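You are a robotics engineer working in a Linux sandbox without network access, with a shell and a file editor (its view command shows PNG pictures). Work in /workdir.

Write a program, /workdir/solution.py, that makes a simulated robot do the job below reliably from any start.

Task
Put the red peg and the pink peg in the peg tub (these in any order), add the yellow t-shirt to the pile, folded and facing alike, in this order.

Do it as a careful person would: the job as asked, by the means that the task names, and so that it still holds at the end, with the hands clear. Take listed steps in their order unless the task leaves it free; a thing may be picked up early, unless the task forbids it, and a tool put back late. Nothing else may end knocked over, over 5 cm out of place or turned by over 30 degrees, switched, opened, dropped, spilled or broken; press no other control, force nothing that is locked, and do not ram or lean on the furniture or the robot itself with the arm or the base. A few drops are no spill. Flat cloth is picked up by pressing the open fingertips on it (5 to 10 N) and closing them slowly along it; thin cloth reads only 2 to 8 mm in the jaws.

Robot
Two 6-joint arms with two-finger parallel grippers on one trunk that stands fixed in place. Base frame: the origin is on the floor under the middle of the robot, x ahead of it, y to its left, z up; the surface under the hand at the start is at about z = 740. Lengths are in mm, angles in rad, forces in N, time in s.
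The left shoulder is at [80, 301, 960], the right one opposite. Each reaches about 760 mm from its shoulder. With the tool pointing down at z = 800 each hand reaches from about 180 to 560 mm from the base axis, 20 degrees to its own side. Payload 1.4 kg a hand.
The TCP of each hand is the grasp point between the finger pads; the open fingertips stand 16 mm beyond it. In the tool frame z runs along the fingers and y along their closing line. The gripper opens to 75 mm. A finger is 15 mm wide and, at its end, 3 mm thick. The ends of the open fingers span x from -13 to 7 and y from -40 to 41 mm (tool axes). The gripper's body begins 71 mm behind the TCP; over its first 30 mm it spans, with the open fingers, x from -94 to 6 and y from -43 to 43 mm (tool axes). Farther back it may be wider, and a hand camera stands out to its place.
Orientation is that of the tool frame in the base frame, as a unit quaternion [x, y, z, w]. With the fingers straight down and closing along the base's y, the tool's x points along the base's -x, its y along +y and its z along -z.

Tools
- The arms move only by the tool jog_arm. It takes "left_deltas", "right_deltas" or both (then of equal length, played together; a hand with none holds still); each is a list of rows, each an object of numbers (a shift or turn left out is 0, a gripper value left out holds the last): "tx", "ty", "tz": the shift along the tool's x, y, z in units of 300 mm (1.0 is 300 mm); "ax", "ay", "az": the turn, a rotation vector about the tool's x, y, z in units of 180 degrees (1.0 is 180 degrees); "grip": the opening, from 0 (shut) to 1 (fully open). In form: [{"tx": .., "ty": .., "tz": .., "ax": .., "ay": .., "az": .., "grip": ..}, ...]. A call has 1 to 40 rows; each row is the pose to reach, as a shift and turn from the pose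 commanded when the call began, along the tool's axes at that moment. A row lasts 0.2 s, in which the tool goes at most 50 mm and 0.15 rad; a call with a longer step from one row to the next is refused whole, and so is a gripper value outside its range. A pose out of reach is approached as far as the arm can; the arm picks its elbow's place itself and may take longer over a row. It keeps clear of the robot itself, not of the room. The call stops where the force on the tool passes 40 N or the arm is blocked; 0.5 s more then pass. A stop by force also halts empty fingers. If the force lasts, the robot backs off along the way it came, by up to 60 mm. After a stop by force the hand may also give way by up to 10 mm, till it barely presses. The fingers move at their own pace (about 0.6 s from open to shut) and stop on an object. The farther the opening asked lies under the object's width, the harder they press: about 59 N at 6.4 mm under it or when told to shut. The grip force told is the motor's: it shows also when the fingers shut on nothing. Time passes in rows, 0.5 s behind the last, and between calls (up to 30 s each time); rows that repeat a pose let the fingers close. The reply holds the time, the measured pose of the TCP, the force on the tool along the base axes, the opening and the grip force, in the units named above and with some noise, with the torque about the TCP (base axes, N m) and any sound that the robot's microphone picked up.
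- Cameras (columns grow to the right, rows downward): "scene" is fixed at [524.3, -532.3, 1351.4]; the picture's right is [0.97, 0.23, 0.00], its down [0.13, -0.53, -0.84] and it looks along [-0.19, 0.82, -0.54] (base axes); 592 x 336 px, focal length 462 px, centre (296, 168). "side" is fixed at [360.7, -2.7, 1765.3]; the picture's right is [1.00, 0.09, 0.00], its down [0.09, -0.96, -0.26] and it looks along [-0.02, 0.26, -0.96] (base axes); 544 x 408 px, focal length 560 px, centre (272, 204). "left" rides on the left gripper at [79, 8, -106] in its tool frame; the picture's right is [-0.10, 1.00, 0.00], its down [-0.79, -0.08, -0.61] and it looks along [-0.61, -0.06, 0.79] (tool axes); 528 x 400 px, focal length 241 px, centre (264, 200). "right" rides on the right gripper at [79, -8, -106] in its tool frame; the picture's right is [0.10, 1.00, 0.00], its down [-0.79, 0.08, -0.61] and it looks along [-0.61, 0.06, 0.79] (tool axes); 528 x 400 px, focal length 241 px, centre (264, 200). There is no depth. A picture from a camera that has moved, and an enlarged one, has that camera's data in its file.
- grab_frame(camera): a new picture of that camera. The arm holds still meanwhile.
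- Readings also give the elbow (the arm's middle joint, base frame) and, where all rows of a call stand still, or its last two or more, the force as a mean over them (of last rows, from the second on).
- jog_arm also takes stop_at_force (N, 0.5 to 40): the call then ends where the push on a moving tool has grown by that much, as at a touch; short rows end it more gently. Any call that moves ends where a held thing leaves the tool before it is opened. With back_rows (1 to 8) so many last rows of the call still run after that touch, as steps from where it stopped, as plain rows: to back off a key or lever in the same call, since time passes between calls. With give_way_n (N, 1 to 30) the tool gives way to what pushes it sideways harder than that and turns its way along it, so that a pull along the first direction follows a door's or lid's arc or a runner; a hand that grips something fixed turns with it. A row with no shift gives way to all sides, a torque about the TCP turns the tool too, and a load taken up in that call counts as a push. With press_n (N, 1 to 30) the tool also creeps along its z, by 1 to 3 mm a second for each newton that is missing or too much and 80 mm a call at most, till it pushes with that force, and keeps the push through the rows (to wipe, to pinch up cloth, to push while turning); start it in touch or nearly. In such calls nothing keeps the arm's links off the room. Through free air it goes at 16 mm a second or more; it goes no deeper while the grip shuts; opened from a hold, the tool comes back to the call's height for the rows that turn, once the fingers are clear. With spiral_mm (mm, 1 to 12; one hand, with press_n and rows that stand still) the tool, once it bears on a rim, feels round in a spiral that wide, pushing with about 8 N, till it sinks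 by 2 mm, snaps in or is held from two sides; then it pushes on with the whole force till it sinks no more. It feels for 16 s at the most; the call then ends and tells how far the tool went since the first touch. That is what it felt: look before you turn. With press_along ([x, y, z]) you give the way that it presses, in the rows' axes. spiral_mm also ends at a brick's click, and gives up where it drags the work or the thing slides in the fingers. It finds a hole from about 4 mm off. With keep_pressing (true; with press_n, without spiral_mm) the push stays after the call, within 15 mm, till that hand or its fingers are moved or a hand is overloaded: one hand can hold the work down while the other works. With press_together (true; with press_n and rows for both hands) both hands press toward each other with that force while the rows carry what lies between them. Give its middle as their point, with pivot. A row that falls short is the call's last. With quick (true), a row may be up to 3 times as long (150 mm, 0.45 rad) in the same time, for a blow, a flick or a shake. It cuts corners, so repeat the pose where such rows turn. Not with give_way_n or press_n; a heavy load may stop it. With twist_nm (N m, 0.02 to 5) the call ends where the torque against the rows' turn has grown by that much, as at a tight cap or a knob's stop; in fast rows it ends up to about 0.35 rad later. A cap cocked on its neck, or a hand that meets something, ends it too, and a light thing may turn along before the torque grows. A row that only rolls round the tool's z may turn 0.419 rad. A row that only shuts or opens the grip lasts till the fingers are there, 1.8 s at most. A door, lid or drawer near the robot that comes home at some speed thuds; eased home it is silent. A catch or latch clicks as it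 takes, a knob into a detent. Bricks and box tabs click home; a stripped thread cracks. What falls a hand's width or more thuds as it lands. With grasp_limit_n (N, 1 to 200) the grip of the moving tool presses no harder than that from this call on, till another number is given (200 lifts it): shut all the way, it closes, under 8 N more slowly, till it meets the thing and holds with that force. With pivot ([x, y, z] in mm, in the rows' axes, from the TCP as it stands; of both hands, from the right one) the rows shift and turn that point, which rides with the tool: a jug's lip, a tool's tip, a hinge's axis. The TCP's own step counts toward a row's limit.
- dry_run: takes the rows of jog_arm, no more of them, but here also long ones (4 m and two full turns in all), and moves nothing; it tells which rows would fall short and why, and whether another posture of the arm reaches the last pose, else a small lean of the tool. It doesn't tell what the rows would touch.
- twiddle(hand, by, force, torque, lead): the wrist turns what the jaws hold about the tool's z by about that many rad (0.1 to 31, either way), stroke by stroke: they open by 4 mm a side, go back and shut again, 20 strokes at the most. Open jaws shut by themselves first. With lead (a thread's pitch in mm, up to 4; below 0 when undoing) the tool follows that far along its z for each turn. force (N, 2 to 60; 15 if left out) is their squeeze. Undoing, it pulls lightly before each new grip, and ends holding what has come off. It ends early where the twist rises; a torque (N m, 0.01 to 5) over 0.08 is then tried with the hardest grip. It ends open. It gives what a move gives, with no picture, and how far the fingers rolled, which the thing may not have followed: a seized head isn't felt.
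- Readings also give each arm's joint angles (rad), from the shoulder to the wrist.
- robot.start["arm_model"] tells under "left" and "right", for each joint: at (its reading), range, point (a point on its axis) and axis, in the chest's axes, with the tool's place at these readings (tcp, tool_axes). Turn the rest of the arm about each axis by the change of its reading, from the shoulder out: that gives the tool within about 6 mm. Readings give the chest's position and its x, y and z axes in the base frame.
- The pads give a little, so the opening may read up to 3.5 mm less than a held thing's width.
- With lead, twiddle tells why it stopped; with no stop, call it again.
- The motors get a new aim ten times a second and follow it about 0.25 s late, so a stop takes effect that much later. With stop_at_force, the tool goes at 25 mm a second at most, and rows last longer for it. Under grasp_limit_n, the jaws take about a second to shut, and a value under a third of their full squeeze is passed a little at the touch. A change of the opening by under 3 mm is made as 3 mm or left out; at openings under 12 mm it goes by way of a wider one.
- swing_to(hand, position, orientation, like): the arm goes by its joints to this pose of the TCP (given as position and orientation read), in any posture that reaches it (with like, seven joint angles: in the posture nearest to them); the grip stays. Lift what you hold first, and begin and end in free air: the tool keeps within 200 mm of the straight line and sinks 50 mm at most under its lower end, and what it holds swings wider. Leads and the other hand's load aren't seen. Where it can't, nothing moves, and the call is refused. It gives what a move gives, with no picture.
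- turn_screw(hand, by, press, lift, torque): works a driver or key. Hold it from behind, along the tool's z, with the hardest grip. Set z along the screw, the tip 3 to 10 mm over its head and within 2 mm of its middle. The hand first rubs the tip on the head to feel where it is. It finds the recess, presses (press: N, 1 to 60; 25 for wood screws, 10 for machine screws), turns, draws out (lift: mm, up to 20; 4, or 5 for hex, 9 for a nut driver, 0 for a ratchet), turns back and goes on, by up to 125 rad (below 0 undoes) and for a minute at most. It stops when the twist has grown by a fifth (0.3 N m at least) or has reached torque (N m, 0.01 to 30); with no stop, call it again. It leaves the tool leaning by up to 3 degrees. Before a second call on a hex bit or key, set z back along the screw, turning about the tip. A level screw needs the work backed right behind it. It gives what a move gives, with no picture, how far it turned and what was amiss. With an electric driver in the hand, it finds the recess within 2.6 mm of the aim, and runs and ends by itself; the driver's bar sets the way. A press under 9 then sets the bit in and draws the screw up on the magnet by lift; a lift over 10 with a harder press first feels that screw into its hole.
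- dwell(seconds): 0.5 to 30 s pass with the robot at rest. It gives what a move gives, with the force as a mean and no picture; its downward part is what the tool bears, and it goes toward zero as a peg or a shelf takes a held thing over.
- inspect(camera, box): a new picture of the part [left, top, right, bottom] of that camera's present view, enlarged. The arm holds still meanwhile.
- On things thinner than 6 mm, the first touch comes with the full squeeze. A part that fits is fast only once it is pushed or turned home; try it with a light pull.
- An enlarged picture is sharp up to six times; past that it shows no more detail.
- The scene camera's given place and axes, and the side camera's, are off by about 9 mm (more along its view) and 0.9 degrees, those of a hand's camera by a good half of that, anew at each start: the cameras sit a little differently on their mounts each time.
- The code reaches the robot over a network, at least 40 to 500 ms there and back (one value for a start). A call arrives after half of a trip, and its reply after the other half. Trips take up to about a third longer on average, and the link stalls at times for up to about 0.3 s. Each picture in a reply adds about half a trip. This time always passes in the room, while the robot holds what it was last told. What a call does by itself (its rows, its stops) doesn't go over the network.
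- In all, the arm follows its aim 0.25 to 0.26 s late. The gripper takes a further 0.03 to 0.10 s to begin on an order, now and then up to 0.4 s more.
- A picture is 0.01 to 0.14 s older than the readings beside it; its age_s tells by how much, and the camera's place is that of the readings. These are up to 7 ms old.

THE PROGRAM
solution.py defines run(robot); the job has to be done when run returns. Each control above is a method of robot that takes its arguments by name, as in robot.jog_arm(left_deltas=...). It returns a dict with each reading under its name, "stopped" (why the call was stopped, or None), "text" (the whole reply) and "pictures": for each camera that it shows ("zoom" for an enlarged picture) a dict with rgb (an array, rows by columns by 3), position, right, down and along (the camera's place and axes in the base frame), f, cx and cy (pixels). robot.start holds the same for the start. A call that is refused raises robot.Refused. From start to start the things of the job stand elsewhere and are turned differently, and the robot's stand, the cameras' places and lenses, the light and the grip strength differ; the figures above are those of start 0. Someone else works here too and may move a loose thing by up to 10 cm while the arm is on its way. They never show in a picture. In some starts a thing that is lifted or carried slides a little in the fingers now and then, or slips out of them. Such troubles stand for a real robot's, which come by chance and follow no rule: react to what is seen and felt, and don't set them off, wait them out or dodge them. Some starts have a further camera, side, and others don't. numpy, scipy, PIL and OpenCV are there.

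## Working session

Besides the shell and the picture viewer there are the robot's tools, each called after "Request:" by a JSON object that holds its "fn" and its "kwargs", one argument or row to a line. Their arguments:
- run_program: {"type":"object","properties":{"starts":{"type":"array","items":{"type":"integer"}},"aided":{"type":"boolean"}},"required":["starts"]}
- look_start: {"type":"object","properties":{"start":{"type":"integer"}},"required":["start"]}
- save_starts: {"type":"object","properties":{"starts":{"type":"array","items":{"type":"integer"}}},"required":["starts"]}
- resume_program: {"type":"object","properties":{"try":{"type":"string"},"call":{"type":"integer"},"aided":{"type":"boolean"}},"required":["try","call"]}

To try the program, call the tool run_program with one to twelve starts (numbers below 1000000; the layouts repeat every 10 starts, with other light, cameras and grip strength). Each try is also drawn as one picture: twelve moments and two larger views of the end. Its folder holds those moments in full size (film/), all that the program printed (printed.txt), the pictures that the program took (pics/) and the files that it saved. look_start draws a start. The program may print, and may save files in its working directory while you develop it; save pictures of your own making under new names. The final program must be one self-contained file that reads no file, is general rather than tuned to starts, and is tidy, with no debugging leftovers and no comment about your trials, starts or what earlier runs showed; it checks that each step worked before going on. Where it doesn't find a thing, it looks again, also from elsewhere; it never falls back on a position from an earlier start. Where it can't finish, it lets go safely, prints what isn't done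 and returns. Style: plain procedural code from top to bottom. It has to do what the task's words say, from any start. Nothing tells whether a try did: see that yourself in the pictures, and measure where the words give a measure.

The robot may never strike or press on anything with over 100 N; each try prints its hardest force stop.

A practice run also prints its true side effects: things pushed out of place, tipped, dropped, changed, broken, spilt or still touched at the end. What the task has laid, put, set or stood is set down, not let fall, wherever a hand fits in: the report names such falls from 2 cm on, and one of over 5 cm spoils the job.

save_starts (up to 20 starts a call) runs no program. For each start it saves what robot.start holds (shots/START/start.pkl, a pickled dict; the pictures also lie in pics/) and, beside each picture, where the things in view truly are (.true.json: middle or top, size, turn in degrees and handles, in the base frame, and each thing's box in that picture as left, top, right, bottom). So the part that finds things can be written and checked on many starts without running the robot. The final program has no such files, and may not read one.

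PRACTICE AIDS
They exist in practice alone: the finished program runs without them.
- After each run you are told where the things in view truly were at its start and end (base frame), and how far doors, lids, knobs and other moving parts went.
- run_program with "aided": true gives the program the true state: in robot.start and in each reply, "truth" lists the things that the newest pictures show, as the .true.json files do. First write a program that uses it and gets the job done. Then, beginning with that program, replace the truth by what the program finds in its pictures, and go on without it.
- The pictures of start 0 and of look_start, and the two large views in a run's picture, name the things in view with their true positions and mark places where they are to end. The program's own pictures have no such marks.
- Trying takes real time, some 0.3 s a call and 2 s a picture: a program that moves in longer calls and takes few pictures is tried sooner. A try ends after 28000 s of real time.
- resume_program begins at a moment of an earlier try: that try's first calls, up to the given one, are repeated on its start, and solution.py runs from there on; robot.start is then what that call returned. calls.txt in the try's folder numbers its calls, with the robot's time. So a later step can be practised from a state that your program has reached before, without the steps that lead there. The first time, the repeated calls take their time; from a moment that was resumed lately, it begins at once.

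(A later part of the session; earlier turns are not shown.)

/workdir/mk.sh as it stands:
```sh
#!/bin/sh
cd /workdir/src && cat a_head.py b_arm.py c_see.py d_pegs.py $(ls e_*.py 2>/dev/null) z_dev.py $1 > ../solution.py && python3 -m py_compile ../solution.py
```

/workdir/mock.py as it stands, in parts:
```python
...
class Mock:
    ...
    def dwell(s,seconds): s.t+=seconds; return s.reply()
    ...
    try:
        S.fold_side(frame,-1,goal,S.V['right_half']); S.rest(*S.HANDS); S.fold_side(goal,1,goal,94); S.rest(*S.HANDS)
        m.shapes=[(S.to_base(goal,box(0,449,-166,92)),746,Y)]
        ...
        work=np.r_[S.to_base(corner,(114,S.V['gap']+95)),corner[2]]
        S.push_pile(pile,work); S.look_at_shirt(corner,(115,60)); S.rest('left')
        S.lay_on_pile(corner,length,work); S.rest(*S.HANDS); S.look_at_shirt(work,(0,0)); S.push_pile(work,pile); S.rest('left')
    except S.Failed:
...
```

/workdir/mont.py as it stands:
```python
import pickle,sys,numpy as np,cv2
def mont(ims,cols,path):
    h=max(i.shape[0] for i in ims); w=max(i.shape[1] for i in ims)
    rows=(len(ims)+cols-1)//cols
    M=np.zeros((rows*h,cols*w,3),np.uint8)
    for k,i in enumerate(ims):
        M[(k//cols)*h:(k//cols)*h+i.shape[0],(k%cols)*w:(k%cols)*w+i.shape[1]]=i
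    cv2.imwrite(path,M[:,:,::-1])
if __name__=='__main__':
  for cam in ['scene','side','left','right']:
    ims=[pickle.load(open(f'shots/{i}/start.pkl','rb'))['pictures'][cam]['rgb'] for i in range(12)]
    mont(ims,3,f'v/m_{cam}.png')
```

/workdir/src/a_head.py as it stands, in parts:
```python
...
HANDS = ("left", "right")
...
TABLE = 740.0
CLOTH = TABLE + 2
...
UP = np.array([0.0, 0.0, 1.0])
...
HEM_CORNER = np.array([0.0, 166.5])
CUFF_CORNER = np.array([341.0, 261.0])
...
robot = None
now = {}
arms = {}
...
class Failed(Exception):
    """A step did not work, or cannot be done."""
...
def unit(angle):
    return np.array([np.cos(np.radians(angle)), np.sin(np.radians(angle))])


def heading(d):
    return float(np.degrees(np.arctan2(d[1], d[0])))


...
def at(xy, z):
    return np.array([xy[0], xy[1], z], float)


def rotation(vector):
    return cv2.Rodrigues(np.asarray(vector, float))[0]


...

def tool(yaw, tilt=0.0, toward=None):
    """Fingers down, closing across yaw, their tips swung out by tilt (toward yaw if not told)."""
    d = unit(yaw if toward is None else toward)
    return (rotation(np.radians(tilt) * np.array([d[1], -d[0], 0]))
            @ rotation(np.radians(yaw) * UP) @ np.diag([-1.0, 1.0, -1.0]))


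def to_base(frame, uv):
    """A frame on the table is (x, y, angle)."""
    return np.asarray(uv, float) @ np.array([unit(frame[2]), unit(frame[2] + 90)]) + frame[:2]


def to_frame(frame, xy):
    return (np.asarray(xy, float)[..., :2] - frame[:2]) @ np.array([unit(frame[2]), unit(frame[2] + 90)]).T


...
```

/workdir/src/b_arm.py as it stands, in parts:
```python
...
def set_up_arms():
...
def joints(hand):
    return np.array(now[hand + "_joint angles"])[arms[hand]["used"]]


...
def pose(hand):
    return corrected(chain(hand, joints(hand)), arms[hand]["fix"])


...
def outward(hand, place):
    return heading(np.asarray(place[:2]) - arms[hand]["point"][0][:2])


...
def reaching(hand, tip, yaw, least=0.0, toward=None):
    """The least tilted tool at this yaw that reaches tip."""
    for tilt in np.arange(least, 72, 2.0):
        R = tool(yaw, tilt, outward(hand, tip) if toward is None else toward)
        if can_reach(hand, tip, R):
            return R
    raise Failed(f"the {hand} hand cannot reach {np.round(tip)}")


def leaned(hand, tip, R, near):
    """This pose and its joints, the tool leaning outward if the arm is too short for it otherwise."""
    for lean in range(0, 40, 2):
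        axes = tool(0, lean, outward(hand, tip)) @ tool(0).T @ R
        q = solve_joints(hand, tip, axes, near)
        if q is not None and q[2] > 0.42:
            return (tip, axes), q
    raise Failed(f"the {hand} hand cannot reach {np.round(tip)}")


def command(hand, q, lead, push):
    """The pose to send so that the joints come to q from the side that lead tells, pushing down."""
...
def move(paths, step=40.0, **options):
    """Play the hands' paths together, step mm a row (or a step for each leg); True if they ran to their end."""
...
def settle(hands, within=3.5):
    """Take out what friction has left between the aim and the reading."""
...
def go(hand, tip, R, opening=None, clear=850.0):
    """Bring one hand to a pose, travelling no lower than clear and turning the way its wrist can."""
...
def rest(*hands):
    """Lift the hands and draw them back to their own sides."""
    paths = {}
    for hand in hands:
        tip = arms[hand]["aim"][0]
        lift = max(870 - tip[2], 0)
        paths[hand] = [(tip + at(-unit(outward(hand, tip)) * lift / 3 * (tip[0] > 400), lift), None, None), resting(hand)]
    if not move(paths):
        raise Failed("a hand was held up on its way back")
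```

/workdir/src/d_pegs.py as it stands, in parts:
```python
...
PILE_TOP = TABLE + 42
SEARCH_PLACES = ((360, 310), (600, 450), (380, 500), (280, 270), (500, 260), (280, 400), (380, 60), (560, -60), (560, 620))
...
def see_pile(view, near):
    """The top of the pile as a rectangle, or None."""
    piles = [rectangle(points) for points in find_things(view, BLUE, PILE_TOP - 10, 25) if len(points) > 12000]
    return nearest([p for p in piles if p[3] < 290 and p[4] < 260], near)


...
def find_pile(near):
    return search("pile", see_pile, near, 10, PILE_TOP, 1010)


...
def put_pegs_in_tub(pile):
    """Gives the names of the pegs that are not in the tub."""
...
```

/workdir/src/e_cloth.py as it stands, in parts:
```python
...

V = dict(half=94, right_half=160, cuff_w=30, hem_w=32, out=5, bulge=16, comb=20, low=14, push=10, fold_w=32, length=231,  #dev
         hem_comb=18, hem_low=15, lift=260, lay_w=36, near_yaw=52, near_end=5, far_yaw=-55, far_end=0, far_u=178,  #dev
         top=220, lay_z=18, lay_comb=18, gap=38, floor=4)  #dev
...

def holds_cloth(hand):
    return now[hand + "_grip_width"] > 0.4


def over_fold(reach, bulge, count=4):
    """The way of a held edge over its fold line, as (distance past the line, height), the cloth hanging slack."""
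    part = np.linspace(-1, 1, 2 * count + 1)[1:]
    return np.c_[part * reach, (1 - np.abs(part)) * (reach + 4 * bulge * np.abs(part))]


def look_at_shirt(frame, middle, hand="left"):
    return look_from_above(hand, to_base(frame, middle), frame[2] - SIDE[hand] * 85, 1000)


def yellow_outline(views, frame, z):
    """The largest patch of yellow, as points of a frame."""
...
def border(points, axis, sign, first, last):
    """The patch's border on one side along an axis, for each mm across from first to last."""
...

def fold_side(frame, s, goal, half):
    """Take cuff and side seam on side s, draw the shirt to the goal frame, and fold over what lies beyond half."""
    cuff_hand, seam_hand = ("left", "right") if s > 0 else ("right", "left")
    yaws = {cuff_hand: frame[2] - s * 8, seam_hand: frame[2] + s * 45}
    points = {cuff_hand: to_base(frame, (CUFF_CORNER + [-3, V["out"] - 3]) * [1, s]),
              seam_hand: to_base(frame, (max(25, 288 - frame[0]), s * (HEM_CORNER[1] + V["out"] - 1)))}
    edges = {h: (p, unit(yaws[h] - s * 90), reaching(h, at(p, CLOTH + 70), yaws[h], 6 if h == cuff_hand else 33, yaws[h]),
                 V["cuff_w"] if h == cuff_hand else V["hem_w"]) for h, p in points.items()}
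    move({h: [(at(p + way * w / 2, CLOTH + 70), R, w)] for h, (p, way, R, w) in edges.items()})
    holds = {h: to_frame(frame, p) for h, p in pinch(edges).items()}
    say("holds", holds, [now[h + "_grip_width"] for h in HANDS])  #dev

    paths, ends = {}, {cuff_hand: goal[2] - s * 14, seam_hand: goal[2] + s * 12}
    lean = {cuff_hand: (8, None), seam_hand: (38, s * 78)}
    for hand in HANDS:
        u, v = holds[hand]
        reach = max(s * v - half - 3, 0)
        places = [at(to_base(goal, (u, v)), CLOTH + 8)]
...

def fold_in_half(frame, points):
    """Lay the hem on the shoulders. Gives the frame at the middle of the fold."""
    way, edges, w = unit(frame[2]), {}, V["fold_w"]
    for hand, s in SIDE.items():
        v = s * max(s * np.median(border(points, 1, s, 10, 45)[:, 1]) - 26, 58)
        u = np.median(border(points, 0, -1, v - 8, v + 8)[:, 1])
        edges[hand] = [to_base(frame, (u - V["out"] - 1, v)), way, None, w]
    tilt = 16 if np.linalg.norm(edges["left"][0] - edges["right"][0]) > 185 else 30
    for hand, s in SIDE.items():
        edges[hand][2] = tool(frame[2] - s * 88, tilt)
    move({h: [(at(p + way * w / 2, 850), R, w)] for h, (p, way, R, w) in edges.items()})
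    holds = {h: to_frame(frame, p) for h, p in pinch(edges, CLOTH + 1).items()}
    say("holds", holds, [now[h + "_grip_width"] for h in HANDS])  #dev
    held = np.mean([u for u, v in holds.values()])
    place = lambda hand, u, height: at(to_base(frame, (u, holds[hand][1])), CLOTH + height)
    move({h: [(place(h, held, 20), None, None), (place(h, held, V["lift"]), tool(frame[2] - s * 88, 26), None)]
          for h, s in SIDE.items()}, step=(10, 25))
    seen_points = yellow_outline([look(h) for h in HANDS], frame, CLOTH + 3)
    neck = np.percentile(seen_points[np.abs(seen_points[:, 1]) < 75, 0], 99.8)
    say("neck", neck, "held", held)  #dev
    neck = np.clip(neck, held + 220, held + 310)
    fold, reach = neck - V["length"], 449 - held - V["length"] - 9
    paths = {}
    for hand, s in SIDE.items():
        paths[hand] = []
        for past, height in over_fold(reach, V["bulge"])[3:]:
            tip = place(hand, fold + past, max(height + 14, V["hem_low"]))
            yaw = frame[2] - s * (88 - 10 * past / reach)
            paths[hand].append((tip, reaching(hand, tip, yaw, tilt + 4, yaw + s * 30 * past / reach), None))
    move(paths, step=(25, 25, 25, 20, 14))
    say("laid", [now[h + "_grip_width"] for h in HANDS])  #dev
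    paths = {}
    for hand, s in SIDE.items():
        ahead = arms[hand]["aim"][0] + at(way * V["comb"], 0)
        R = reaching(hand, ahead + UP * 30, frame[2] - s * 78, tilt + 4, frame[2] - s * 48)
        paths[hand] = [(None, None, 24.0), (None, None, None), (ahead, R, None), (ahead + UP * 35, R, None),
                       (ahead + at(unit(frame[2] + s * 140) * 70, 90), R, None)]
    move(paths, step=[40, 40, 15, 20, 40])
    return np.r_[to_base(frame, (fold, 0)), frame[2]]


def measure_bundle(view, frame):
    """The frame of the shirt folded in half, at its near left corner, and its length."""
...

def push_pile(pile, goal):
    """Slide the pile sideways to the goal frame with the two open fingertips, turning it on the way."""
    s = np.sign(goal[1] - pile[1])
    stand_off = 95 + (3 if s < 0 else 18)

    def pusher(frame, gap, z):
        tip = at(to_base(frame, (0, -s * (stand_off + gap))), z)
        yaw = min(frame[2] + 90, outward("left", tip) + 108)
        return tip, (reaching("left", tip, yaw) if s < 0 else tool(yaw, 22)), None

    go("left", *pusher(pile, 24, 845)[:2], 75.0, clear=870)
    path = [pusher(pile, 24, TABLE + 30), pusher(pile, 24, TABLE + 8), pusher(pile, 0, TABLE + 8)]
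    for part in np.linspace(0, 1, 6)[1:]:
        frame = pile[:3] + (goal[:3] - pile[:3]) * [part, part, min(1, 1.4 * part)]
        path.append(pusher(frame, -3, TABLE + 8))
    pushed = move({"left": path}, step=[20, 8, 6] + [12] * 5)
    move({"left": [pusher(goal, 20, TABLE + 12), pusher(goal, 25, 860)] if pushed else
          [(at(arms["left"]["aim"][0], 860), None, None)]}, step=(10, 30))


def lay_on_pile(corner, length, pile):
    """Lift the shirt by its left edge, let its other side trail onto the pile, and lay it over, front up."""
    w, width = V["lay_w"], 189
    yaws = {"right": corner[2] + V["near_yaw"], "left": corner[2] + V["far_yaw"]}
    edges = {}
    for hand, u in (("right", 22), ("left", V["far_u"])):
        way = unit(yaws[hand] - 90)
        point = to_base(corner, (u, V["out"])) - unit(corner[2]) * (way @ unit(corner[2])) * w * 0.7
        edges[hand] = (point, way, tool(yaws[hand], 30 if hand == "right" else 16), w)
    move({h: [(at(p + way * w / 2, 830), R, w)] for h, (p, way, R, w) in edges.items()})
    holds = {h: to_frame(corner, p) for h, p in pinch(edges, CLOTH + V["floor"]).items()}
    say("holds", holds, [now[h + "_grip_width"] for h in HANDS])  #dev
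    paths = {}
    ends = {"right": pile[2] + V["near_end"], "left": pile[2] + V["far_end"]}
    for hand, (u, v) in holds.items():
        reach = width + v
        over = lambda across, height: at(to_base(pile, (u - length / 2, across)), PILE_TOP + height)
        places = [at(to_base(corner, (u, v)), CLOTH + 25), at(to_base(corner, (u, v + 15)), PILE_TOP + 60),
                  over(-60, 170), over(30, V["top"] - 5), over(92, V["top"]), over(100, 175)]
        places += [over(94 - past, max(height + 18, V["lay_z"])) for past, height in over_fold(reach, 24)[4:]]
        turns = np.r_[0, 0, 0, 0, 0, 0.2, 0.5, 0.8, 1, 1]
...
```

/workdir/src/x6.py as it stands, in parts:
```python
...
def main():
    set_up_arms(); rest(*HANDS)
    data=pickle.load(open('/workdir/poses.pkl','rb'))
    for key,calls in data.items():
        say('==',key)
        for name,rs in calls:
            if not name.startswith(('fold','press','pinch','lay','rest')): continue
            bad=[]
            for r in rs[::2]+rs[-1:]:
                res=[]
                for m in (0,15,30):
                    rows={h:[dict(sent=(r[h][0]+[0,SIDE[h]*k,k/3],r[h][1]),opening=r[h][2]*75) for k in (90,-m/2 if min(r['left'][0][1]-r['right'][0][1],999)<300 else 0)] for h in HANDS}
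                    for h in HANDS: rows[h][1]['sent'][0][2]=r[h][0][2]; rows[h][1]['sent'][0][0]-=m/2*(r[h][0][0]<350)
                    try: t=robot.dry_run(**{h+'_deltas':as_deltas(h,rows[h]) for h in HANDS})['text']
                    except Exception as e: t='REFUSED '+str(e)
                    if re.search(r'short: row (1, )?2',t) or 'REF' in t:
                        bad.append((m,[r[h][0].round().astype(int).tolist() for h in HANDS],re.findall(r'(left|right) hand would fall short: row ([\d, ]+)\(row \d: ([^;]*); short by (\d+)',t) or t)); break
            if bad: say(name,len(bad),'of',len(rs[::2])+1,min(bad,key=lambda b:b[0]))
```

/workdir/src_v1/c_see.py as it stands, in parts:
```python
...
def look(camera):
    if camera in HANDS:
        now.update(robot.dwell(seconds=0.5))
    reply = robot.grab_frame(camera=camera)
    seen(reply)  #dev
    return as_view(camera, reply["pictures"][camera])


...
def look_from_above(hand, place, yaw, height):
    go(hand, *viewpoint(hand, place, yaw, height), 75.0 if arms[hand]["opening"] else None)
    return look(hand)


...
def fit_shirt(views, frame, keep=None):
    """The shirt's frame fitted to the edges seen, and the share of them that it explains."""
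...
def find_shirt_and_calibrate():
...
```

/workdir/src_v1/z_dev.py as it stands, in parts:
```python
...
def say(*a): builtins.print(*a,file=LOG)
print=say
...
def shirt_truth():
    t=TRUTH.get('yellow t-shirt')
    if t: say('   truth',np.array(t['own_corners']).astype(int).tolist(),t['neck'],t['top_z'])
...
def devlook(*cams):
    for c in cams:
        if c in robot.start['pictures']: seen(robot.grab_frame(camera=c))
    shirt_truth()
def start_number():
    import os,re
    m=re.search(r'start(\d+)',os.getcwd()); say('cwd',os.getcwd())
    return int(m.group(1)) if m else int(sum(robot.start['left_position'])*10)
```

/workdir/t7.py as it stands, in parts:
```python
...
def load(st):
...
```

```bash
cd /workdir; cp -r src src_v2; python3 - <<'E'
p='src/a_head.py'; s=open(p).read()
s=s.replace('''def tool(yaw, tilt=0.0, toward=None):
    """Fingers down, closing across yaw, their tips swung out by tilt (toward yaw if not told)."""
    d = unit(yaw if toward is None else toward)
    return (rotation(np.radians(tilt) * np.array([d[1], -d[0], 0]))
            @ rotation(np.radians(yaw) * UP) @ np.diag([-1.0, 1.0, -1.0]))
''','''def swing(tilt, toward):
    """The rotation that swings the tips of fingers that point down by tilt toward a heading."""
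    return rotation(at(np.radians(tilt) * unit(toward - 90), 0))


def tool(yaw, tilt=0.0, toward=None):
    """Fingers down, closing across yaw, their tips swung out by tilt (toward yaw if not told)."""
    return swing(tilt, yaw if toward is None else toward) @ rotation(np.radians(yaw) * UP) @ np.diag([-1.0, 1.0, -1.0])
''')
open(p,'w').write(s)
p='src/b_arm.py'; s=open(p).read()
s=s.replace("axes = tool(0, lean, outward(hand, tip)) @ tool(0).T @ R","axes = swing(lean, outward(hand, tip)) @ R")
s=s.replace("for tilt in np.arange(least, 72, 2.0):","for tilt in np.arange(least, 86, 2.0):")
s=s.replace('''    if not move(paths):
        raise Failed("a hand was held up on its way back")
''','''    if not move(paths):
        raise Failed("a hand was held up on its way back")
    for hand in hands:
        arm = arms[hand]
        if np.linalg.norm(pose(hand)[0] - arm["aim"][0]) > 8:
            arm.update(q=joints(hand), aim=pose(hand), sent=command(hand, joints(hand), arm["lead"], 0.0))
''')
open(p,'w').write(s)

p='src/e_cloth.py'; s=open(p).read()
a=s.index('V = dict('); b=s.index('def holds_cloth')
s=s[:a]+'''V = dict(half=94, right_half=160, cuff_w=28, hem_w=32, out=5, bulge=16, comb=20, low=14, push=10, fold_w=30, length=229,  #dev
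         hem_comb=18, hem_low=15, lift=260, lay_w=38, top=222, lay_z=16, lay_comb=16, gap=38, thin_roll=4.5, mid_roll=5.5,  #dev
         thick_roll=8, inset=15, trail=108, end_tilt=62, far_tilt=55, lay_reach=0)  #dev


def press_down(grips):
    """Set the open fingertips on the cloth. grips gives each hand's (middle, tool, opening)."""
    for _ in range(2):
        move({h: [(at(p, CLOTH + 45), R, w), (at(p, CLOTH + 18), R, w)] for h, (p, R, w) in grips.items()}, step=(35, 10))
        settle(grips)
        move({h: [(at(p, CLOTH + 1), R, w)] + [(at(p, CLOTH), R, w, V["push"] * k / 3) for k in (1, 2, 3)]
              for h, (p, R, w) in grips.items()}, step=4)
        if all(np.linalg.norm(pose(h)[0][:2] - grips[h][0]) < 9 for h in grips):
            break


def pinch(edges, roll):
    """Pinch up the cloth at its edge. edges gives each hand's (point outside the edge, way in, tool, opening).

    The tool is rolled so that the outer finger stands on the table and the inner one on the cloth.
    The outer finger then sweeps the edge toward the inner one. Gives where each inner finger took hold.
    """
    holds, empty = {}, dict(edges)
    for attempt in range(3):
        press_down({h: (p + way * (w / 2 + attempt), swing(roll + 1.5 * attempt, heading(way)) @ R, w + 4 * attempt)
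                    for h, (p, way, R, w) in empty.items()})
        paths = {}
        for hand, (_, way, _, _) in empty.items():
            w, start = arms[hand]["opening"], arms[hand]["aim"][0]
            holds[hand] = pose(hand)[0][:2] + way * w / 2
            paths[hand] = [(start + at(way * part * w / 2, -part), None, opening, V["push"])
                           for part, opening in ((0.25, 0.85 * w), (0.5, 0.62 * w), (0.75, 0.4 * w), (1.0, 0.0), (1.0, 0.0))]
        move(paths, grasp_limit_n=200)
        empty = {h: edges[h] for h in empty if not holds_cloth(h)}
        if not empty:
            return holds
        say("MISSED", list(empty))  #dev
        move({h: [(at(arms[h]["aim"][0], CLOTH + 4), None, 20.0), (at(arms[h]["aim"][0], CLOTH + 30), None, None)] for h in empty}, step=10)
    raise Failed("the yellow t-shirt could not be pinched up")


'''+s[b:]
s=s.replace('return now[hand + "_grip_width"] > 0.4','return now[hand + "_grip_width"] > 1.0')
s=s.replace('in pinch(edges).items()}','in pinch(edges, V["thin_roll"]).items()}')
s=s.replace('in pinch(edges, CLOTH + 1).items()}','in pinch(edges, V["mid_roll"]).items()}')
s=s.replace('''border(points, 1, s, 10, 45)[:, 1]) - 26, 58)''','''border(points, 1, s, 10, 45)[:, 1]) - V["inset"], 58)''')
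s=s.replace('''    tilt = 16 if np.linalg.norm(edges["left"][0] - edges["right"][0]) > 185 else 30
''','''    tilt = np.interp(np.linalg.norm(edges["left"][0] - edges["right"][0]), (130, 190, 230), (30, 16, 9))
''')
s=s.replace("reaching(hand, tip, yaw, tilt + 4, yaw + s * 30 * past / reach)","reaching(hand, tip, yaw, tilt + 8, yaw + s * 30 * past / reach)")
s=s.replace("frame[2] - s * 78, tilt + 4, frame[2] - s * 48)","frame[2] - s * 78, tilt + 8, frame[2] - s * 48)")
a=s.index('def push_pile')
s=s[:a]+'''def push_pile(pile, goal):
    """Slide the pile sideways to the goal frame with the two open fingertips, turning it on the way."""
    s = np.sign(goal[1] - pile[1])

    def pusher(frame, gap, z, push=0.0):
        tip = at(to_base(frame, (0, -s * (98 + gap))), z)
        yaw = frame[2] - s * 90
        return tip, (reaching("left", tip, min(yaw, outward("left", tip) + 108)) if s < 0 else tool(yaw, -22)), None, push

    low = TABLE + (8 if s < 0 else 7)
    go("left", *pusher(pile, 28, 845)[:2], 75.0, clear=870)
    path = [pusher(pile, 28, TABLE + 30), pusher(pile, 24, low), pusher(pile, 0, low, 2.0 * (s > 0))]
    for part in np.linspace(0, 1, 6)[1:]:
        frame = pile[:3] + (goal[:3] - pile[:3]) * [part, part, min(1, 1.4 * part)]
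        path.append(pusher(frame, -3, low, 2.0 * (s > 0)))
    pushed = move({"left": path}, step=[20, 8, 6] + [12] * 5)
    move({"left": [pusher(goal, 25, TABLE + 14), pusher(goal, 30, 860)] if pushed else
          [(at(arms["left"]["aim"][0], 860), None, None)]}, step=(10, 30))


def lay_on_pile(corner, length, pile):
    """Lift the shirt by its left edge, let its other side trail onto the pile, and lay it over, front up."""
    w, width = V["lay_w"], 189
    edges = {}
    for hand, u, out, yaw, tilt in (("right", 30, 6, 40, 34), ("left", 178, 12, -30, 14)):
        way = unit(corner[2] + yaw - 90)
        point = to_base(corner, (u - w * np.sin(np.radians(yaw)), out))
        edges[hand] = (point, way, tool(corner[2] + yaw, tilt), w)
    move({h: [(at(p + way * w / 2, 830), R, w)] for h, (p, way, R, w) in edges.items()})
    holds = {h: to_frame(corner, p) for h, p in pinch(edges, V["thick_roll"]).items()}
    say("holds", holds, [now[h + "_grip_width"] for h in HANDS])  #dev
    T = V["end_tilt"]
    tools = {"right": ((40, 34, 40), (36, 44, 56), (26, 60, 70), (16, 72, 74), (12, 76, 74), (8, 76, 74),
                       (4, 72, 74), (0, 68, 74), (-4, T + 2, 74), (-6, T, 74)),
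             "left": ((-30, 14, -30), (-30, 14, -30), (-30, 18, -30), (-30, 22, -20), (-30, 22, -15), (-28, 18, -15),
                      (-24, 10, -15), (-20, 4, -15), (-16, 0, -15), (-14, 0, -15))}
    paths = {}
    for hand, (u, v) in holds.items():
        reach = width + v + V["lay_reach"]
        over = lambda across, height: at(to_base(pile, (u - length / 2, across)), PILE_TOP + height)
        places = [at(to_base(corner, (u, v)), CLOTH + 25), at(to_base(corner, (u, v + 15)), PILE_TOP + 60),
                  over(-60, 170), over(30, V["top"] - 5), over(V["trail"] - 6, V["top"]), over(V["trail"], 178)]
        places += [over(94 - past, max(height + 18, V["lay_z"])) for past, height in over_fold(reach, 24)[4:]]
        paths[hand] = [(p, reaching(hand, p, pile[2] + yaw, tilt, toward), None) for p, (yaw, tilt, toward) in zip(places, tools[hand])]
    move({h: p[:6] for h, p in paths.items()}, step=(10, 20, 22, 22, 20, 15))
    devlook("scene")  #dev
    move({h: p[6:] for h, p in paths.items()}, step=(18, 20, 18, 12))
    say("laid", [now[h + "_grip_width"] for h in HANDS])  #dev
    onward = at(unit(pile[2] - 90), 0)
    for hand in ("right", "left"):
        tip = arms[hand]["aim"][0]
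        if hand == "left":
            move({hand: [(tip, tool(pile[2] + 4, V["far_tilt"], pile[2] + 74), None)]})
        tip = tip + onward * V["lay_comb"]
        move({hand: [(None, None, 22.0), (None, None, None), (tip, None, None), (tip + onward * 25 + UP * 8, None, None),
                     (at(tip + onward * 110, 870), tool(0, 25, 60), None)]}, step=[40, 40, 10, 14, 40])
        if hand == "right":
            rest(hand)
'''
open(p,'w').write(s)
E
cat > src/x5.py <<'E'
def prepare(frame):
    frame=fit_shirt([look_at_shirt(frame,(225,-60))],frame)[0]; rest('left')
    goal=np.array([255,max(20,frame[1]-122),0])
    fold_side(frame,-1,goal,V['right_half']); rest(*HANDS)
    views=[look_at_shirt(goal,(225,150)),look_at_shirt(goal,(225,0))]
    frame,share=fit_shirt(views,goal,lambda p:p[:,1]>-40); shirt_truth(); say('goal',goal,'frame',frame.round(1),share)
    rest('left')
    fold_side(frame,1,frame+[0,8,0],V['half']); rest(*HANDS); frame=frame+[0,8,0]
    points=yellow_outline([look_at_shirt(frame,(225,-20))],frame,CLOTH+4); shirt_truth(); say('strip',border(points,1,1,10,420)[::20,1].round()); rest('left')
    frame=fold_in_half(frame,points); rest(*HANDS)
    return frame
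def fetch(frame,pile):
    corner,length=measure_bundle(look_at_shirt(frame,(115,0)),frame); shirt_truth()
    work=np.r_[to_base(corner,(114,V['gap']+95)),corner[2]]
    push_pile(pile,work)
    near=see_pile(look_from_above('left',work,work[2]-85,1010),work); say('work',work.round(1),near.round(1))
    view=look_at_shirt(frame,(115,0))
    rest('left')
    return view,near
def finish(frame,view,near,pile):
    corner,length=measure_bundle(view,frame)
    lay_on_pile(corner,length,near); rest('left')
    say('pile',near.round()); look_from_above('left',near,near[2]-85,1020); say('placed'); rest('left'); devlook('scene'); say(TRUTH.get('yellow t-shirt'))
    p=at(to_base(near,(0,-235)),860); go('right',p,tool(near[2]+80,35)); look('right'); say('sideview'); rest('right')
    push_pile(near,pile)
    say('pile',pile.round()); look_from_above('left',pile,10,1010); rest('left'); devlook('scene'); say(TRUTH.get('yellow t-shirt'))
def main():
    set_up_arms()
    n=start_number()
    V.update([dict(),dict(lay_w=32,fold_w=26,cuff_w=26,hem_w=30),dict(end_tilt=50,far_tilt=35,lay_comb=24)][n//10%3]); say(n,V)
    frame=find_shirt_and_calibrate()
    pile=find_pile(np.array(SEARCH_PLACES[2],float))[1]; say('home',pile.round())
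    say('left',put_pegs_in_tub(pile))
    rest('left')
    frame=prepare(frame)
    view,near=fetch(frame,pile)
    pickle.dump((frame,view,near,pile,arms,whites),open('state.pkl','wb')); robot.dwell(seconds=0.5); say('STATE',now['time'])
    finish(frame,view,near,pile)
E
./mk.sh x5.py
python3 - <<'E'
s=open('/workdir/mock.py').read()
s=s.replace("S.fold_side(goal,1,goal,94)","S.fold_side(goal,1,goal+[0,8,0],94)")
s=s.replace("S.push_pile(pile,work); S.look_at_shirt(corner,(115,60)); S.rest('left')","S.push_pile(pile,work); S.look_from_above('left',work,work[2]-85,1010); S.look_at_shirt(f,(115,0)); S.rest('left')")
s=s.replace("S.lay_on_pile(corner,length,work); S.rest(*S.HANDS); S.look_at_shirt(work,(0,0)); S.push_pile(work,pile)","S.lay_on_pile(corner,length,work); S.rest('left'); S.look_from_above('left',work,work[2]-85,1020); S.rest('left'); S.go('right',S.at(S.to_base(work,(0,-235)),860),S.tool(work[2]+80,35)); S.rest('right'); S.push_pile(work,pile)")
open('/workdir/mock.py','w').write(s)
E
cat > clear.py <<'E'
import pickle,numpy as np
from scipy.spatial.distance import cdist
def grid(x,y,z,n=(5,5,3)): return np.stack(np.meshgrid(np.linspace(*x,n[0]),np.linspace(*y,n[1]),np.linspace(*z,n[2])),-1).reshape(-1,3)
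def hand(w):
    P=[grid((-94,6),(-50,50),(-101,-71),(8,8,3)),grid((-80,-8),(-36,36),(-200,-101),(5,5,6)),grid((67,93),(-20,20),(-120,-94),(3,3,3)),grid((-10,70),(-5,5),(-125,-112),(8,2,2))]
    for z,x,t in ((16,-13,3),(-10,-20,10),(-35,-35,18),(-55,-60,25)):
        for s in (-1,1): P.append(grid((x,7),(s*w/2,s*(w/2+t)),(z,z),(4,2,1)))
    return np.vstack(P)
data=pickle.load(open('poses.pkl','rb'))
for key,calls in data.items():
    print('==',key)
    for name,rs in calls:
        best=(999,); low=(999,); st=(999,)
        for r in rs:
            P={h:r[h][0]+hand(r[h][2]*75)@r[h][1].T for h in r}
            d=cdist(P['left'],P['right']).min()
            if d<best[0]: best=(round(d),[r[h][0].round().astype(int).tolist() for h in r])
            for h in r:
                B=P[h][:-64]; z=B[:,2].min()-740
                if z<low[0]: low=(round(z),h)
                B=B[B[:,2]<830]
                if len(B) and B[:,0].min()<st[0]: st=(round(B[:,0].min()),h)
        if best[0]<35 or low[0]<25 or st[0]<205: print(name,'hands',best,'low',low,'minx',st)
E
timeout 550 python3 mock.py > /tmp/mock.txt 2>&1; grep -n -i "error\|Failed\|!!" /tmp/mock.txt | head; grep "lay_on\|push_pile" /tmp/mock.txt | head -12; python3 clear.py
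```

```text
  push_pile:989 t=90.4 |l [412 348 748] tilt 0 q3 1.90
  push_pile:990 t=92.3 |l [412 381 860] tilt 0 q3 1.68
  lay_on_pile:1002 t=107.3 |r [316 111 830] tilt 34 q3 1.71 |l [485 115 830] tilt 14 q3 1.27
  lay_on_pile:1018 t=118.1 |r [326 361 960] tilt 76 q3 1.14 |l [474 361 960] tilt 18 q3 1.30
  lay_on_pile:1020 t=122.4 |r [325 181 800] tilt 62 q3 1.98 |l [473 179 800] tilt 0 q3 1.09
  lay_on_pile:1028 t=125.3 |r [325  55 870] tilt 25 q3 1.74
  lay_on_pile:1026 t=130.5 |l [474 179 800] tilt 55 q3 0.82
  lay_on_pile:1028 t=133.6 |l [473  53 870] tilt 26 q3 0.49
  push_pile:989 t=162.8 |l [420 450 747] tilt 22 q3 1.76
  push_pile:990 t=164.7 |l [428 418 860] tilt 22 q3 1.60
  push_pile:989 t=89.4 |l [412 348 748] tilt 0 q3 1.90
  push_pile:990 t=91.3 |l [412 381 860] tilt 0 q3 1.68
== (259, 150)
press_down:816 hands (144, [[298, -9, 811], [595, -100, 820]]) low (54, 'left') minx (175, 'left')
press_down:818 hands (156, [[292, -2, 763], [589, -104, 752]]) low (31, 'right') minx (166, 'left')
pinch:840 hands (143, [[294, 21, 740], [568, -94, 720]]) low (33, 'left') minx (171, 'left')
fold_side:908 hands (50, [[307, -111, 757], [580, -65, 757]]) low (40, 'left') minx (185, 'left')
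press_down:816 hands (153, [[588, 281, 784], [297, 192, 796]]) low (46, 'right') minx (175, 'right')
press_down:818 hands (158, [[587, 281, 754], [292, 179, 754]]) low (13, 'right') minx (167, 'right')
pinch:840 hands (142, [[585, 263, 753], [302, 162, 749]]) low (32, 'right') minx (178, 'right')
fold_side:908 hands (51, [[587, -11, 762], [309, 68, 758]]) low (30, 'right') minx (198, 'right')
fold_side:916 hands (35, [[588, -32, 830], [321, 60, 823]]) low (45, 'right') minx (204, 'right')
press_down:818 hands (61, [[260, 106, 766], [261, -125, 767]]) low (72, 'left') minx (196, 'left')
press_down:816 hands (52, [[485, 118, 809], [315, 118, 821]]) low (45, 'right') minx (181, 'right')
press_down:818 hands (63, [[483, 120, 744], [307, 104, 744]]) low (17, 'right') minx (172, 'right')
pinch:840 hands (41, [[474, 102, 754], [317, 85, 750]]) low (31, 'right') minx (182, 'right')
lay_on_pile:1018 hands (25, [[474, 98, 797], [323, 92, 794]]) low (51, 'right') minx (194, 'right')
== (200, 150)
press_down:816 hands (126, [[293, -2, 784], [535, -104, 776]]) low (54, 'left') minx (175, 'left')
press_down:818 hands (126, [[292, -2, 763], [534, -104, 754]]) low (31, 'left') minx (166, 'left')
pinch:840 hands (113, [[294, 21, 740], [518, -91, 729]]) low (33, 'left') minx (171, 'left')
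fold_side:908 hands (5, [[365, -110, 756], [580, -61, 751]]) low (39, 'left') minx (185, 'left')
fold_side:916 hands (5, [[365, -110, 756], [580, -61, 751]]) low (39, 'left') minx (274, 'left')
press_down:816 hands (153, [[588, 281, 784], [297, 192, 796]]) low (46, 'right') minx (175, 'right')
press_down:818 hands (158, [[587, 281, 754], [292, 179, 754]]) low (13, 'right') minx (167, 'right')
pinch:840 hands (142, [[585, 263, 753], [302, 162, 749]]) low (32, 'right') minx (178, 'right')
fold_side:908 hands (51, [[587, -11, 762], [309, 68, 758]]) low (30, 'right') minx (198, 'right')
fold_side:916 hands (35, [[588, -32, 830], [321, 60, 823]]) low (45, 'right') minx (204, 'right')
press_down:818 hands (61, [[260, 106, 766], [261, -125, 767]]) low (72, 'left') minx (196, 'left')
press_down:816 hands (52, [[485, 118, 809], [315, 118, 821]]) low (45, 'right') minx (181, 'right')
press_down:818 hands (63, [[483, 120, 744], [307, 104, 744]]) low (17, 'right') minx (172, 'right')
pinch:840 hands (41, [[474, 102, 754], [317, 85, 750]]) low (31, 'right') minx (182, 'right')
lay_on_pile:1018 hands (25, [[474, 98, 797], [323, 92, 794]]) low (51, 'right') minx (194, 'right')
== (209, 100)
press_down:816 hands (134, [[292, -52, 773], [544, -153, 767]]) low (52, 'left') minx (175, 'left')
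press_down:818 hands (134, [[292, -52, 761], [543, -153, 755]]) low (27, 'left') minx (166, 'left')
pinch:840 hands (119, [[299, -33, 749], [529, -138, 730]]) low (31, 'left') minx (173, 'left')
fold_side:908 hands (4, [[357, -118, 756], [581, -80, 764]]) low (39, 'left') minx (187, 'left')
fold_side:916 hands (6, [[357, -118, 756], [579, -59, 760]]) low (39, 'left') minx (265, 'left')
press_down:816 hands (153, [[588, 273, 784], [297, 184, 797]]) low (46, 'right') minx (175, 'right')
press_down:818 hands (159, [[586, 273, 740], [292, 171, 741]]) low (14, 'right') minx (167, 'right')
pinch:840 hands (142, [[585, 255, 753], [302, 154, 749]]) low (31, 'right') minx (177, 'right')
fold_side:908 hands (43, [[577, -14, 749], [309, 60, 759]]) low (30, 'right') minx (198, 'right')
fold_side:916 hands (36, [[587, -39, 839], [321, 51, 823]]) low (42, 'left') minx (204, 'right')
press_down:818 hands (61, [[260, 98, 766], [261, -134, 767]]) low (71, 'left') minx (196, 'left')
press_down:816 hands (52, [[485, 111, 809], [315, 110, 821]]) low (46, 'right') minx (181, 'right')
press_down:818 hands (63, [[484, 112, 757], [307, 96, 758]]) low (18, 'right') minx (172, 'right')
pinch:840 hands (41, [[474, 94, 754], [316, 77, 750]]) low (31, 'right') minx (182, 'right')
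lay_on_pile:1018 hands (26, [[477, 88, 800], [322, 81, 792]]) low (52, 'right') minx (193, 'right')
== (245, 50)
press_down:816 hands (146, [[299, -115, 800], [578, -203, 784]]) low (50, 'left') minx (175, 'left')
press_down:818 hands (152, [[292, -101, 758], [577, -203, 754]]) low (22, 'left') minx (167, 'left')
pinch:840 hands (139, [[300, -84, 751], [565, -188, 722]]) low (30, 'left') minx (175, 'left')
fold_side:908 hands (34, [[327, -127, 761], [582, -80, 764]]) low (38, 'left') minx (188, 'left')
press_down:816 hands (153, [[588, 273, 784], [297, 184, 797]]) low (46, 'right') minx (175, 'right')
press_down:818 hands (159, [[586, 273, 740], [292, 171, 741]]) low (14, 'right') minx (167, 'right')
pinch:840 hands (142, [[585, 255, 753], [302, 154, 749]]) low (31, 'right') minx (177, 'right')
fold_side:908 hands (43, [[577, -14, 749], [309, 60, 759]]) low (30, 'right') minx (198, 'right')
fold_side:916 hands (36, [[587, -39, 839], [321, 51, 823]]) low (42, 'left') minx (204, 'right')
press_down:818 hands (61, [[260, 98, 766], [261, -134, 767]]) low (71, 'left') minx (196, 'left')
press_down:816 hands (52, [[485, 111, 809], [315, 110, 821]]) low (46, 'right') minx (181, 'right')
press_down:818 hands (63, [[484, 112, 757], [307, 96, 758]]) low (18, 'right') minx (172, 'right')
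pinch:840 hands (41, [[474, 94, 754], [316, 77, 750]]) low (31, 'right') minx (182, 'right')
lay_on_pile:1018 hands (26, [[477, 88, 800], [322, 81, 792]]) low (52, 'right') minx (193, 'right')
```

```bash
cd /workdir; python3 - <<'E'
import pickle,cv2,numpy as np
from mont import mont
s=pickle.load(open('shots/0/start.pkl','rb'))
ims=[]
for c in ('scene','side'):
    p=s['pictures'][c]; im=cv2.resize(np.clip(p['rgb']*1.6,0,255).astype('u1'),None,fx=2,fy=2,interpolation=cv2.INTER_CUBIC)
    A=np.array([p['right'],p['down'],p['along']]).T
    for x,z,col in ((160,830,(255,0,0)),(195,830,(0,255,0)),(160,740,(0,128,255))):
        P=np.array([[x,y,z] for y in range(-300,700,50)]); d=(P-p['position'])@A; q=(d[:,:2]/d[:,2:]*p['f']+[p['cx'],p['cy']])*2
        for a in q: cv2.circle(im,(int(a[0]),int(a[1])),2,col,-1)
    ims.append(im[:672,:700])
mont(ims,2,'v/p.png')
E
```

```text
(no output)
```

View /workdir/v/p.png

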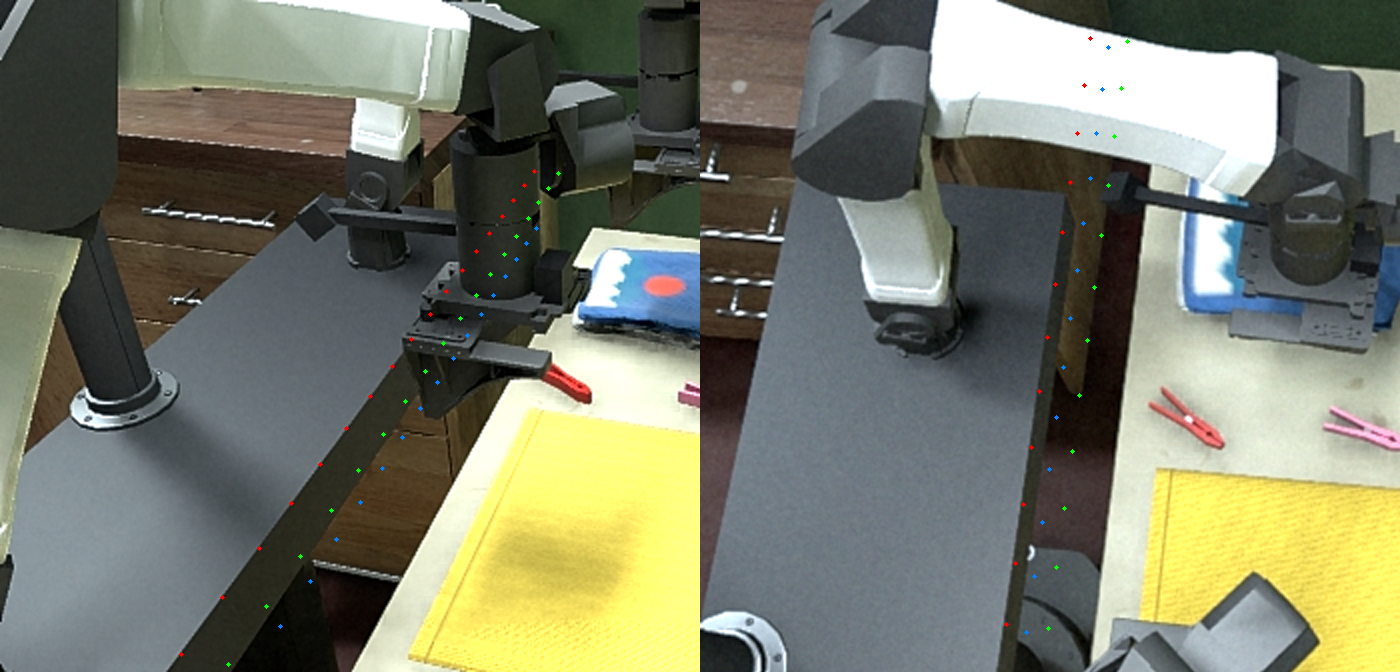

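```bash
cd /workdir; python3 - <<'E'
p='src/e_cloth.py'; s=open(p).read()
a=s.index('def fold_side'); b=s.index('def fold_in_half')
s=s[:a]+'''def take_side(frame, s):
    """Pinch the cuff and the side seam on side s. Gives the holds in the frame."""
    cuff_hand, seam_hand = ("left", "right") if s > 0 else ("right", "left")
    grips = {cuff_hand: (CUFF_CORNER + [-3, V["out"] - 3], -8, 6, V["cuff_w"]),
             seam_hand: ((max(25, 286 - frame[0]), HEM_CORNER[1] + V["out"] - 1), 50, 31, V["hem_w"])}
    edges = {}
    for hand, ((u, v), yaw, tilt, w) in grips.items():
        point, yaw = to_base(frame, (u, s * v)), frame[2] + s * yaw
        edges[hand] = (point, unit(yaw - s * 90), reaching(hand, at(point, CLOTH + 70), yaw, tilt, yaw), w)
    move({h: [(at(p + way * w / 2, CLOTH + 70), R, w)] for h, (p, way, R, w) in edges.items()})
    holds = {h: to_frame(frame, p) for h, p in pinch(edges, V["thin_roll"]).items()}
    say("holds", holds, [now[h + "_grip_width"] for h in HANDS])  #dev
    return holds


def drag(holds, frame, goal):
    """Raise the holds just off the table and draw the shirt from one frame to the other."""
    move({h: [(at(to_base(f, hold), CLOTH + 8), None, None) for f in (frame, goal)] for h, hold in holds.items()}, step=(10, 14))


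def side_fold_path(hand, frame, hold, line, yaws, tilt, toward=None):
    """The way of a hold over the fold line v = line, its yaw going from the first of yaws to the second."""
    s, reach = np.sign(line), abs(hold[1] - line) - 3
    places = [at(to_base(frame, (hold[0], hold[1] - s * (reach + past))), CLOTH + max(height + 3, V["low"]))
              for past, height in over_fold(reach, V["bulge"])]
    return [(p, reaching(hand, p, frame[2] + yaw, tilt, toward), None) for p, yaw in zip(places, np.linspace(*yaws, len(places)))]


def let_go(combs, onward):
    """Open the hands, brush each turned edge flat by combs[hand] mm along onward, and lift them away."""
    paths = {}
    for hand, comb in combs.items():
        tip = arms[hand]["aim"][0] + at(onward * comb, 0)
        away = tip + at(-unit(outward(hand, tip)) * 45, 80)
        paths[hand] = [(None, None, 24.0), (None, None, None), (tip, None, None), (tip + UP * 30, None, None), (away, None, None)]
    move(paths, step=(40, 40, 15, 20, 40))
    say("laid", [now[h + "_grip_width"] for h in HANDS])  #dev


def fold_right_sleeve(frame, goal):
    """Draw the shirt to the goal frame by its right side and turn that sleeve in."""
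    holds = take_side(frame, -1)
    drag(holds, frame, goal)
    let_go({"left": V["drag_comb"]}, unit(goal[2] - 90))
    rest("left")
    move({"right": side_fold_path("right", goal, holds["right"], -V["right_half"], (8, 14), 8)}, step=[24] * 6 + [16, 12])
    let_go({"right": V["comb"]}, unit(goal[2] + 90))
    rest("right")


def fold_left_side(frame):
    """Fold the left side over along the pile's width. Gives the frame in which the shirt then lies."""
    holds, goal = take_side(frame, 1), np.r_[to_base(frame, (0, 8)), frame[2]]
    drag(holds, frame, goal)
    move({"left": side_fold_path("left", goal, holds["left"], V["half"], (-8, -14), 8),
          "right": side_fold_path("right", goal, holds["right"], V["half"], (46, 10), 38, 78)}, step=[24] * 6 + [16, 12])
    let_go({"left": V["comb"], "right": V["hem_comb"]}, unit(goal[2] - 90))
    rest(*HANDS)
    return goal


'''+s[b:]
s=s.replace('lay_reach=0)','lay_reach=0, drag_comb=10)')
s=s.replace('("right", 30, 6, 40, 34)','("right", 32, 6, 47, 33)').replace('((40, 34, 40), (36, 44, 56),','((47, 34, 47), (40, 44, 56),')
open(p,'w').write(s)
p='src/x5.py'; s=open(p).read()
s=s.replace("fold_side(frame,-1,goal,V['right_half']); rest(*HANDS)","fold_right_sleeve(frame,goal)").replace("fold_side(frame,1,frame+[0,8,0],V['half']); rest(*HANDS); frame=frame+[0,8,0]","frame=fold_left_side(frame)")
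s=s.replace("max(20,frame[1]-122)","max(15,frame[1]-122)")
open(p,'w').write(s)
s=open('mock.py').read()
s=s.replace("S.fold_side(frame,-1,goal,S.V['right_half']); S.rest(*S.HANDS); S.fold_side(goal,1,goal+[0,8,0],94); S.rest(*S.HANDS)","S.fold_right_sleeve(frame,goal); goal=S.fold_left_side(goal)")
open('mock.py','w').write(s)
s=open('src/x6.py').read()
s=s.replace("('fold','press','pinch','lay','rest')","('fold','press','pinch','lay','take','drag','let_go','push')").replace("for m in (0,15,30)","for m in (0,20)").replace("for key,calls in data.items():","for key,calls in list(data.items())[start_number()::4]:")
open('src/x6.py','w').write(s)
E
sed -i 's/st\[0\]<205/st[0]<176/' clear.py
./mk.sh x5.py; timeout 550 python3 mock.py > /tmp/mock.txt 2>&1; grep -n -i "error\|Failed\|!!" /tmp/mock.txt | head; python3 clear.py; ./mk.sh x6.py
```

```text
== (259, 150)
press_down:818 hands (148, [[292, -3, 763], [589, -104, 752]]) low (31, 'right') minx (174, 'left')
press_down:818 hands (151, [[587, 281, 747], [291, 180, 747]]) low (18, 'right') minx (176, 'right')
lay_on_pile:1028 hands (34, [[485, 117, 840], [316, 126, 842]]) low (127, 'right') minx (999,)
press_down:818 hands (59, [[483, 128, 758], [307, 114, 757]]) low (19, 'right') minx (182, 'right')
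lay_on_pile:1044 hands (24, [[471, 107, 796], [329, 108, 797]]) low (53, 'right') minx (205, 'right')
== (200, 150)
press_down:818 hands (119, [[292, -3, 763], [534, -104, 754]]) low (36, 'left') minx (174, 'left')
press_down:818 hands (151, [[587, 281, 747], [291, 180, 747]]) low (18, 'right') minx (176, 'right')
lay_on_pile:1028 hands (34, [[485, 117, 840], [316, 126, 842]]) low (127, 'right') minx (999,)
press_down:818 hands (59, [[483, 128, 758], [307, 114, 757]]) low (19, 'right') minx (182, 'right')
lay_on_pile:1044 hands (24, [[471, 107, 796], [329, 108, 797]]) low (53, 'right') minx (205, 'right')
== (209, 100)
press_down:818 hands (126, [[292, -53, 761], [543, -153, 755]]) low (32, 'left') minx (175, 'left')
press_down:818 hands (151, [[587, 273, 754], [292, 173, 755]]) low (19, 'right') minx (176, 'right')
lay_on_pile:1028 hands (33, [[482, 111, 840], [317, 118, 843]]) low (128, 'right') minx (999,)
press_down:818 hands (60, [[483, 120, 744], [308, 105, 744]]) low (20, 'right') minx (183, 'right')
lay_on_pile:1044 hands (23, [[474, 98, 797], [327, 97, 795]]) low (53, 'right') minx (206, 'right')
== (245, 50)
press_down:818 hands (145, [[291, -102, 745], [577, -203, 740]]) low (27, 'left') minx (175, 'left')
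press_down:818 hands (151, [[587, 273, 754], [292, 173, 755]]) low (19, 'right') minx (176, 'right')
lay_on_pile:1028 hands (33, [[482, 111, 840], [317, 118, 843]]) low (128, 'right') minx (999,)
press_down:818 hands (60, [[483, 120, 744], [308, 105, 744]]) low (20, 'right') minx (183, 'right')
lay_on_pile:1044 hands (23, [[474, 98, 797], [327, 97, 795]]) low (53, 'right') minx (206, 'right')
```

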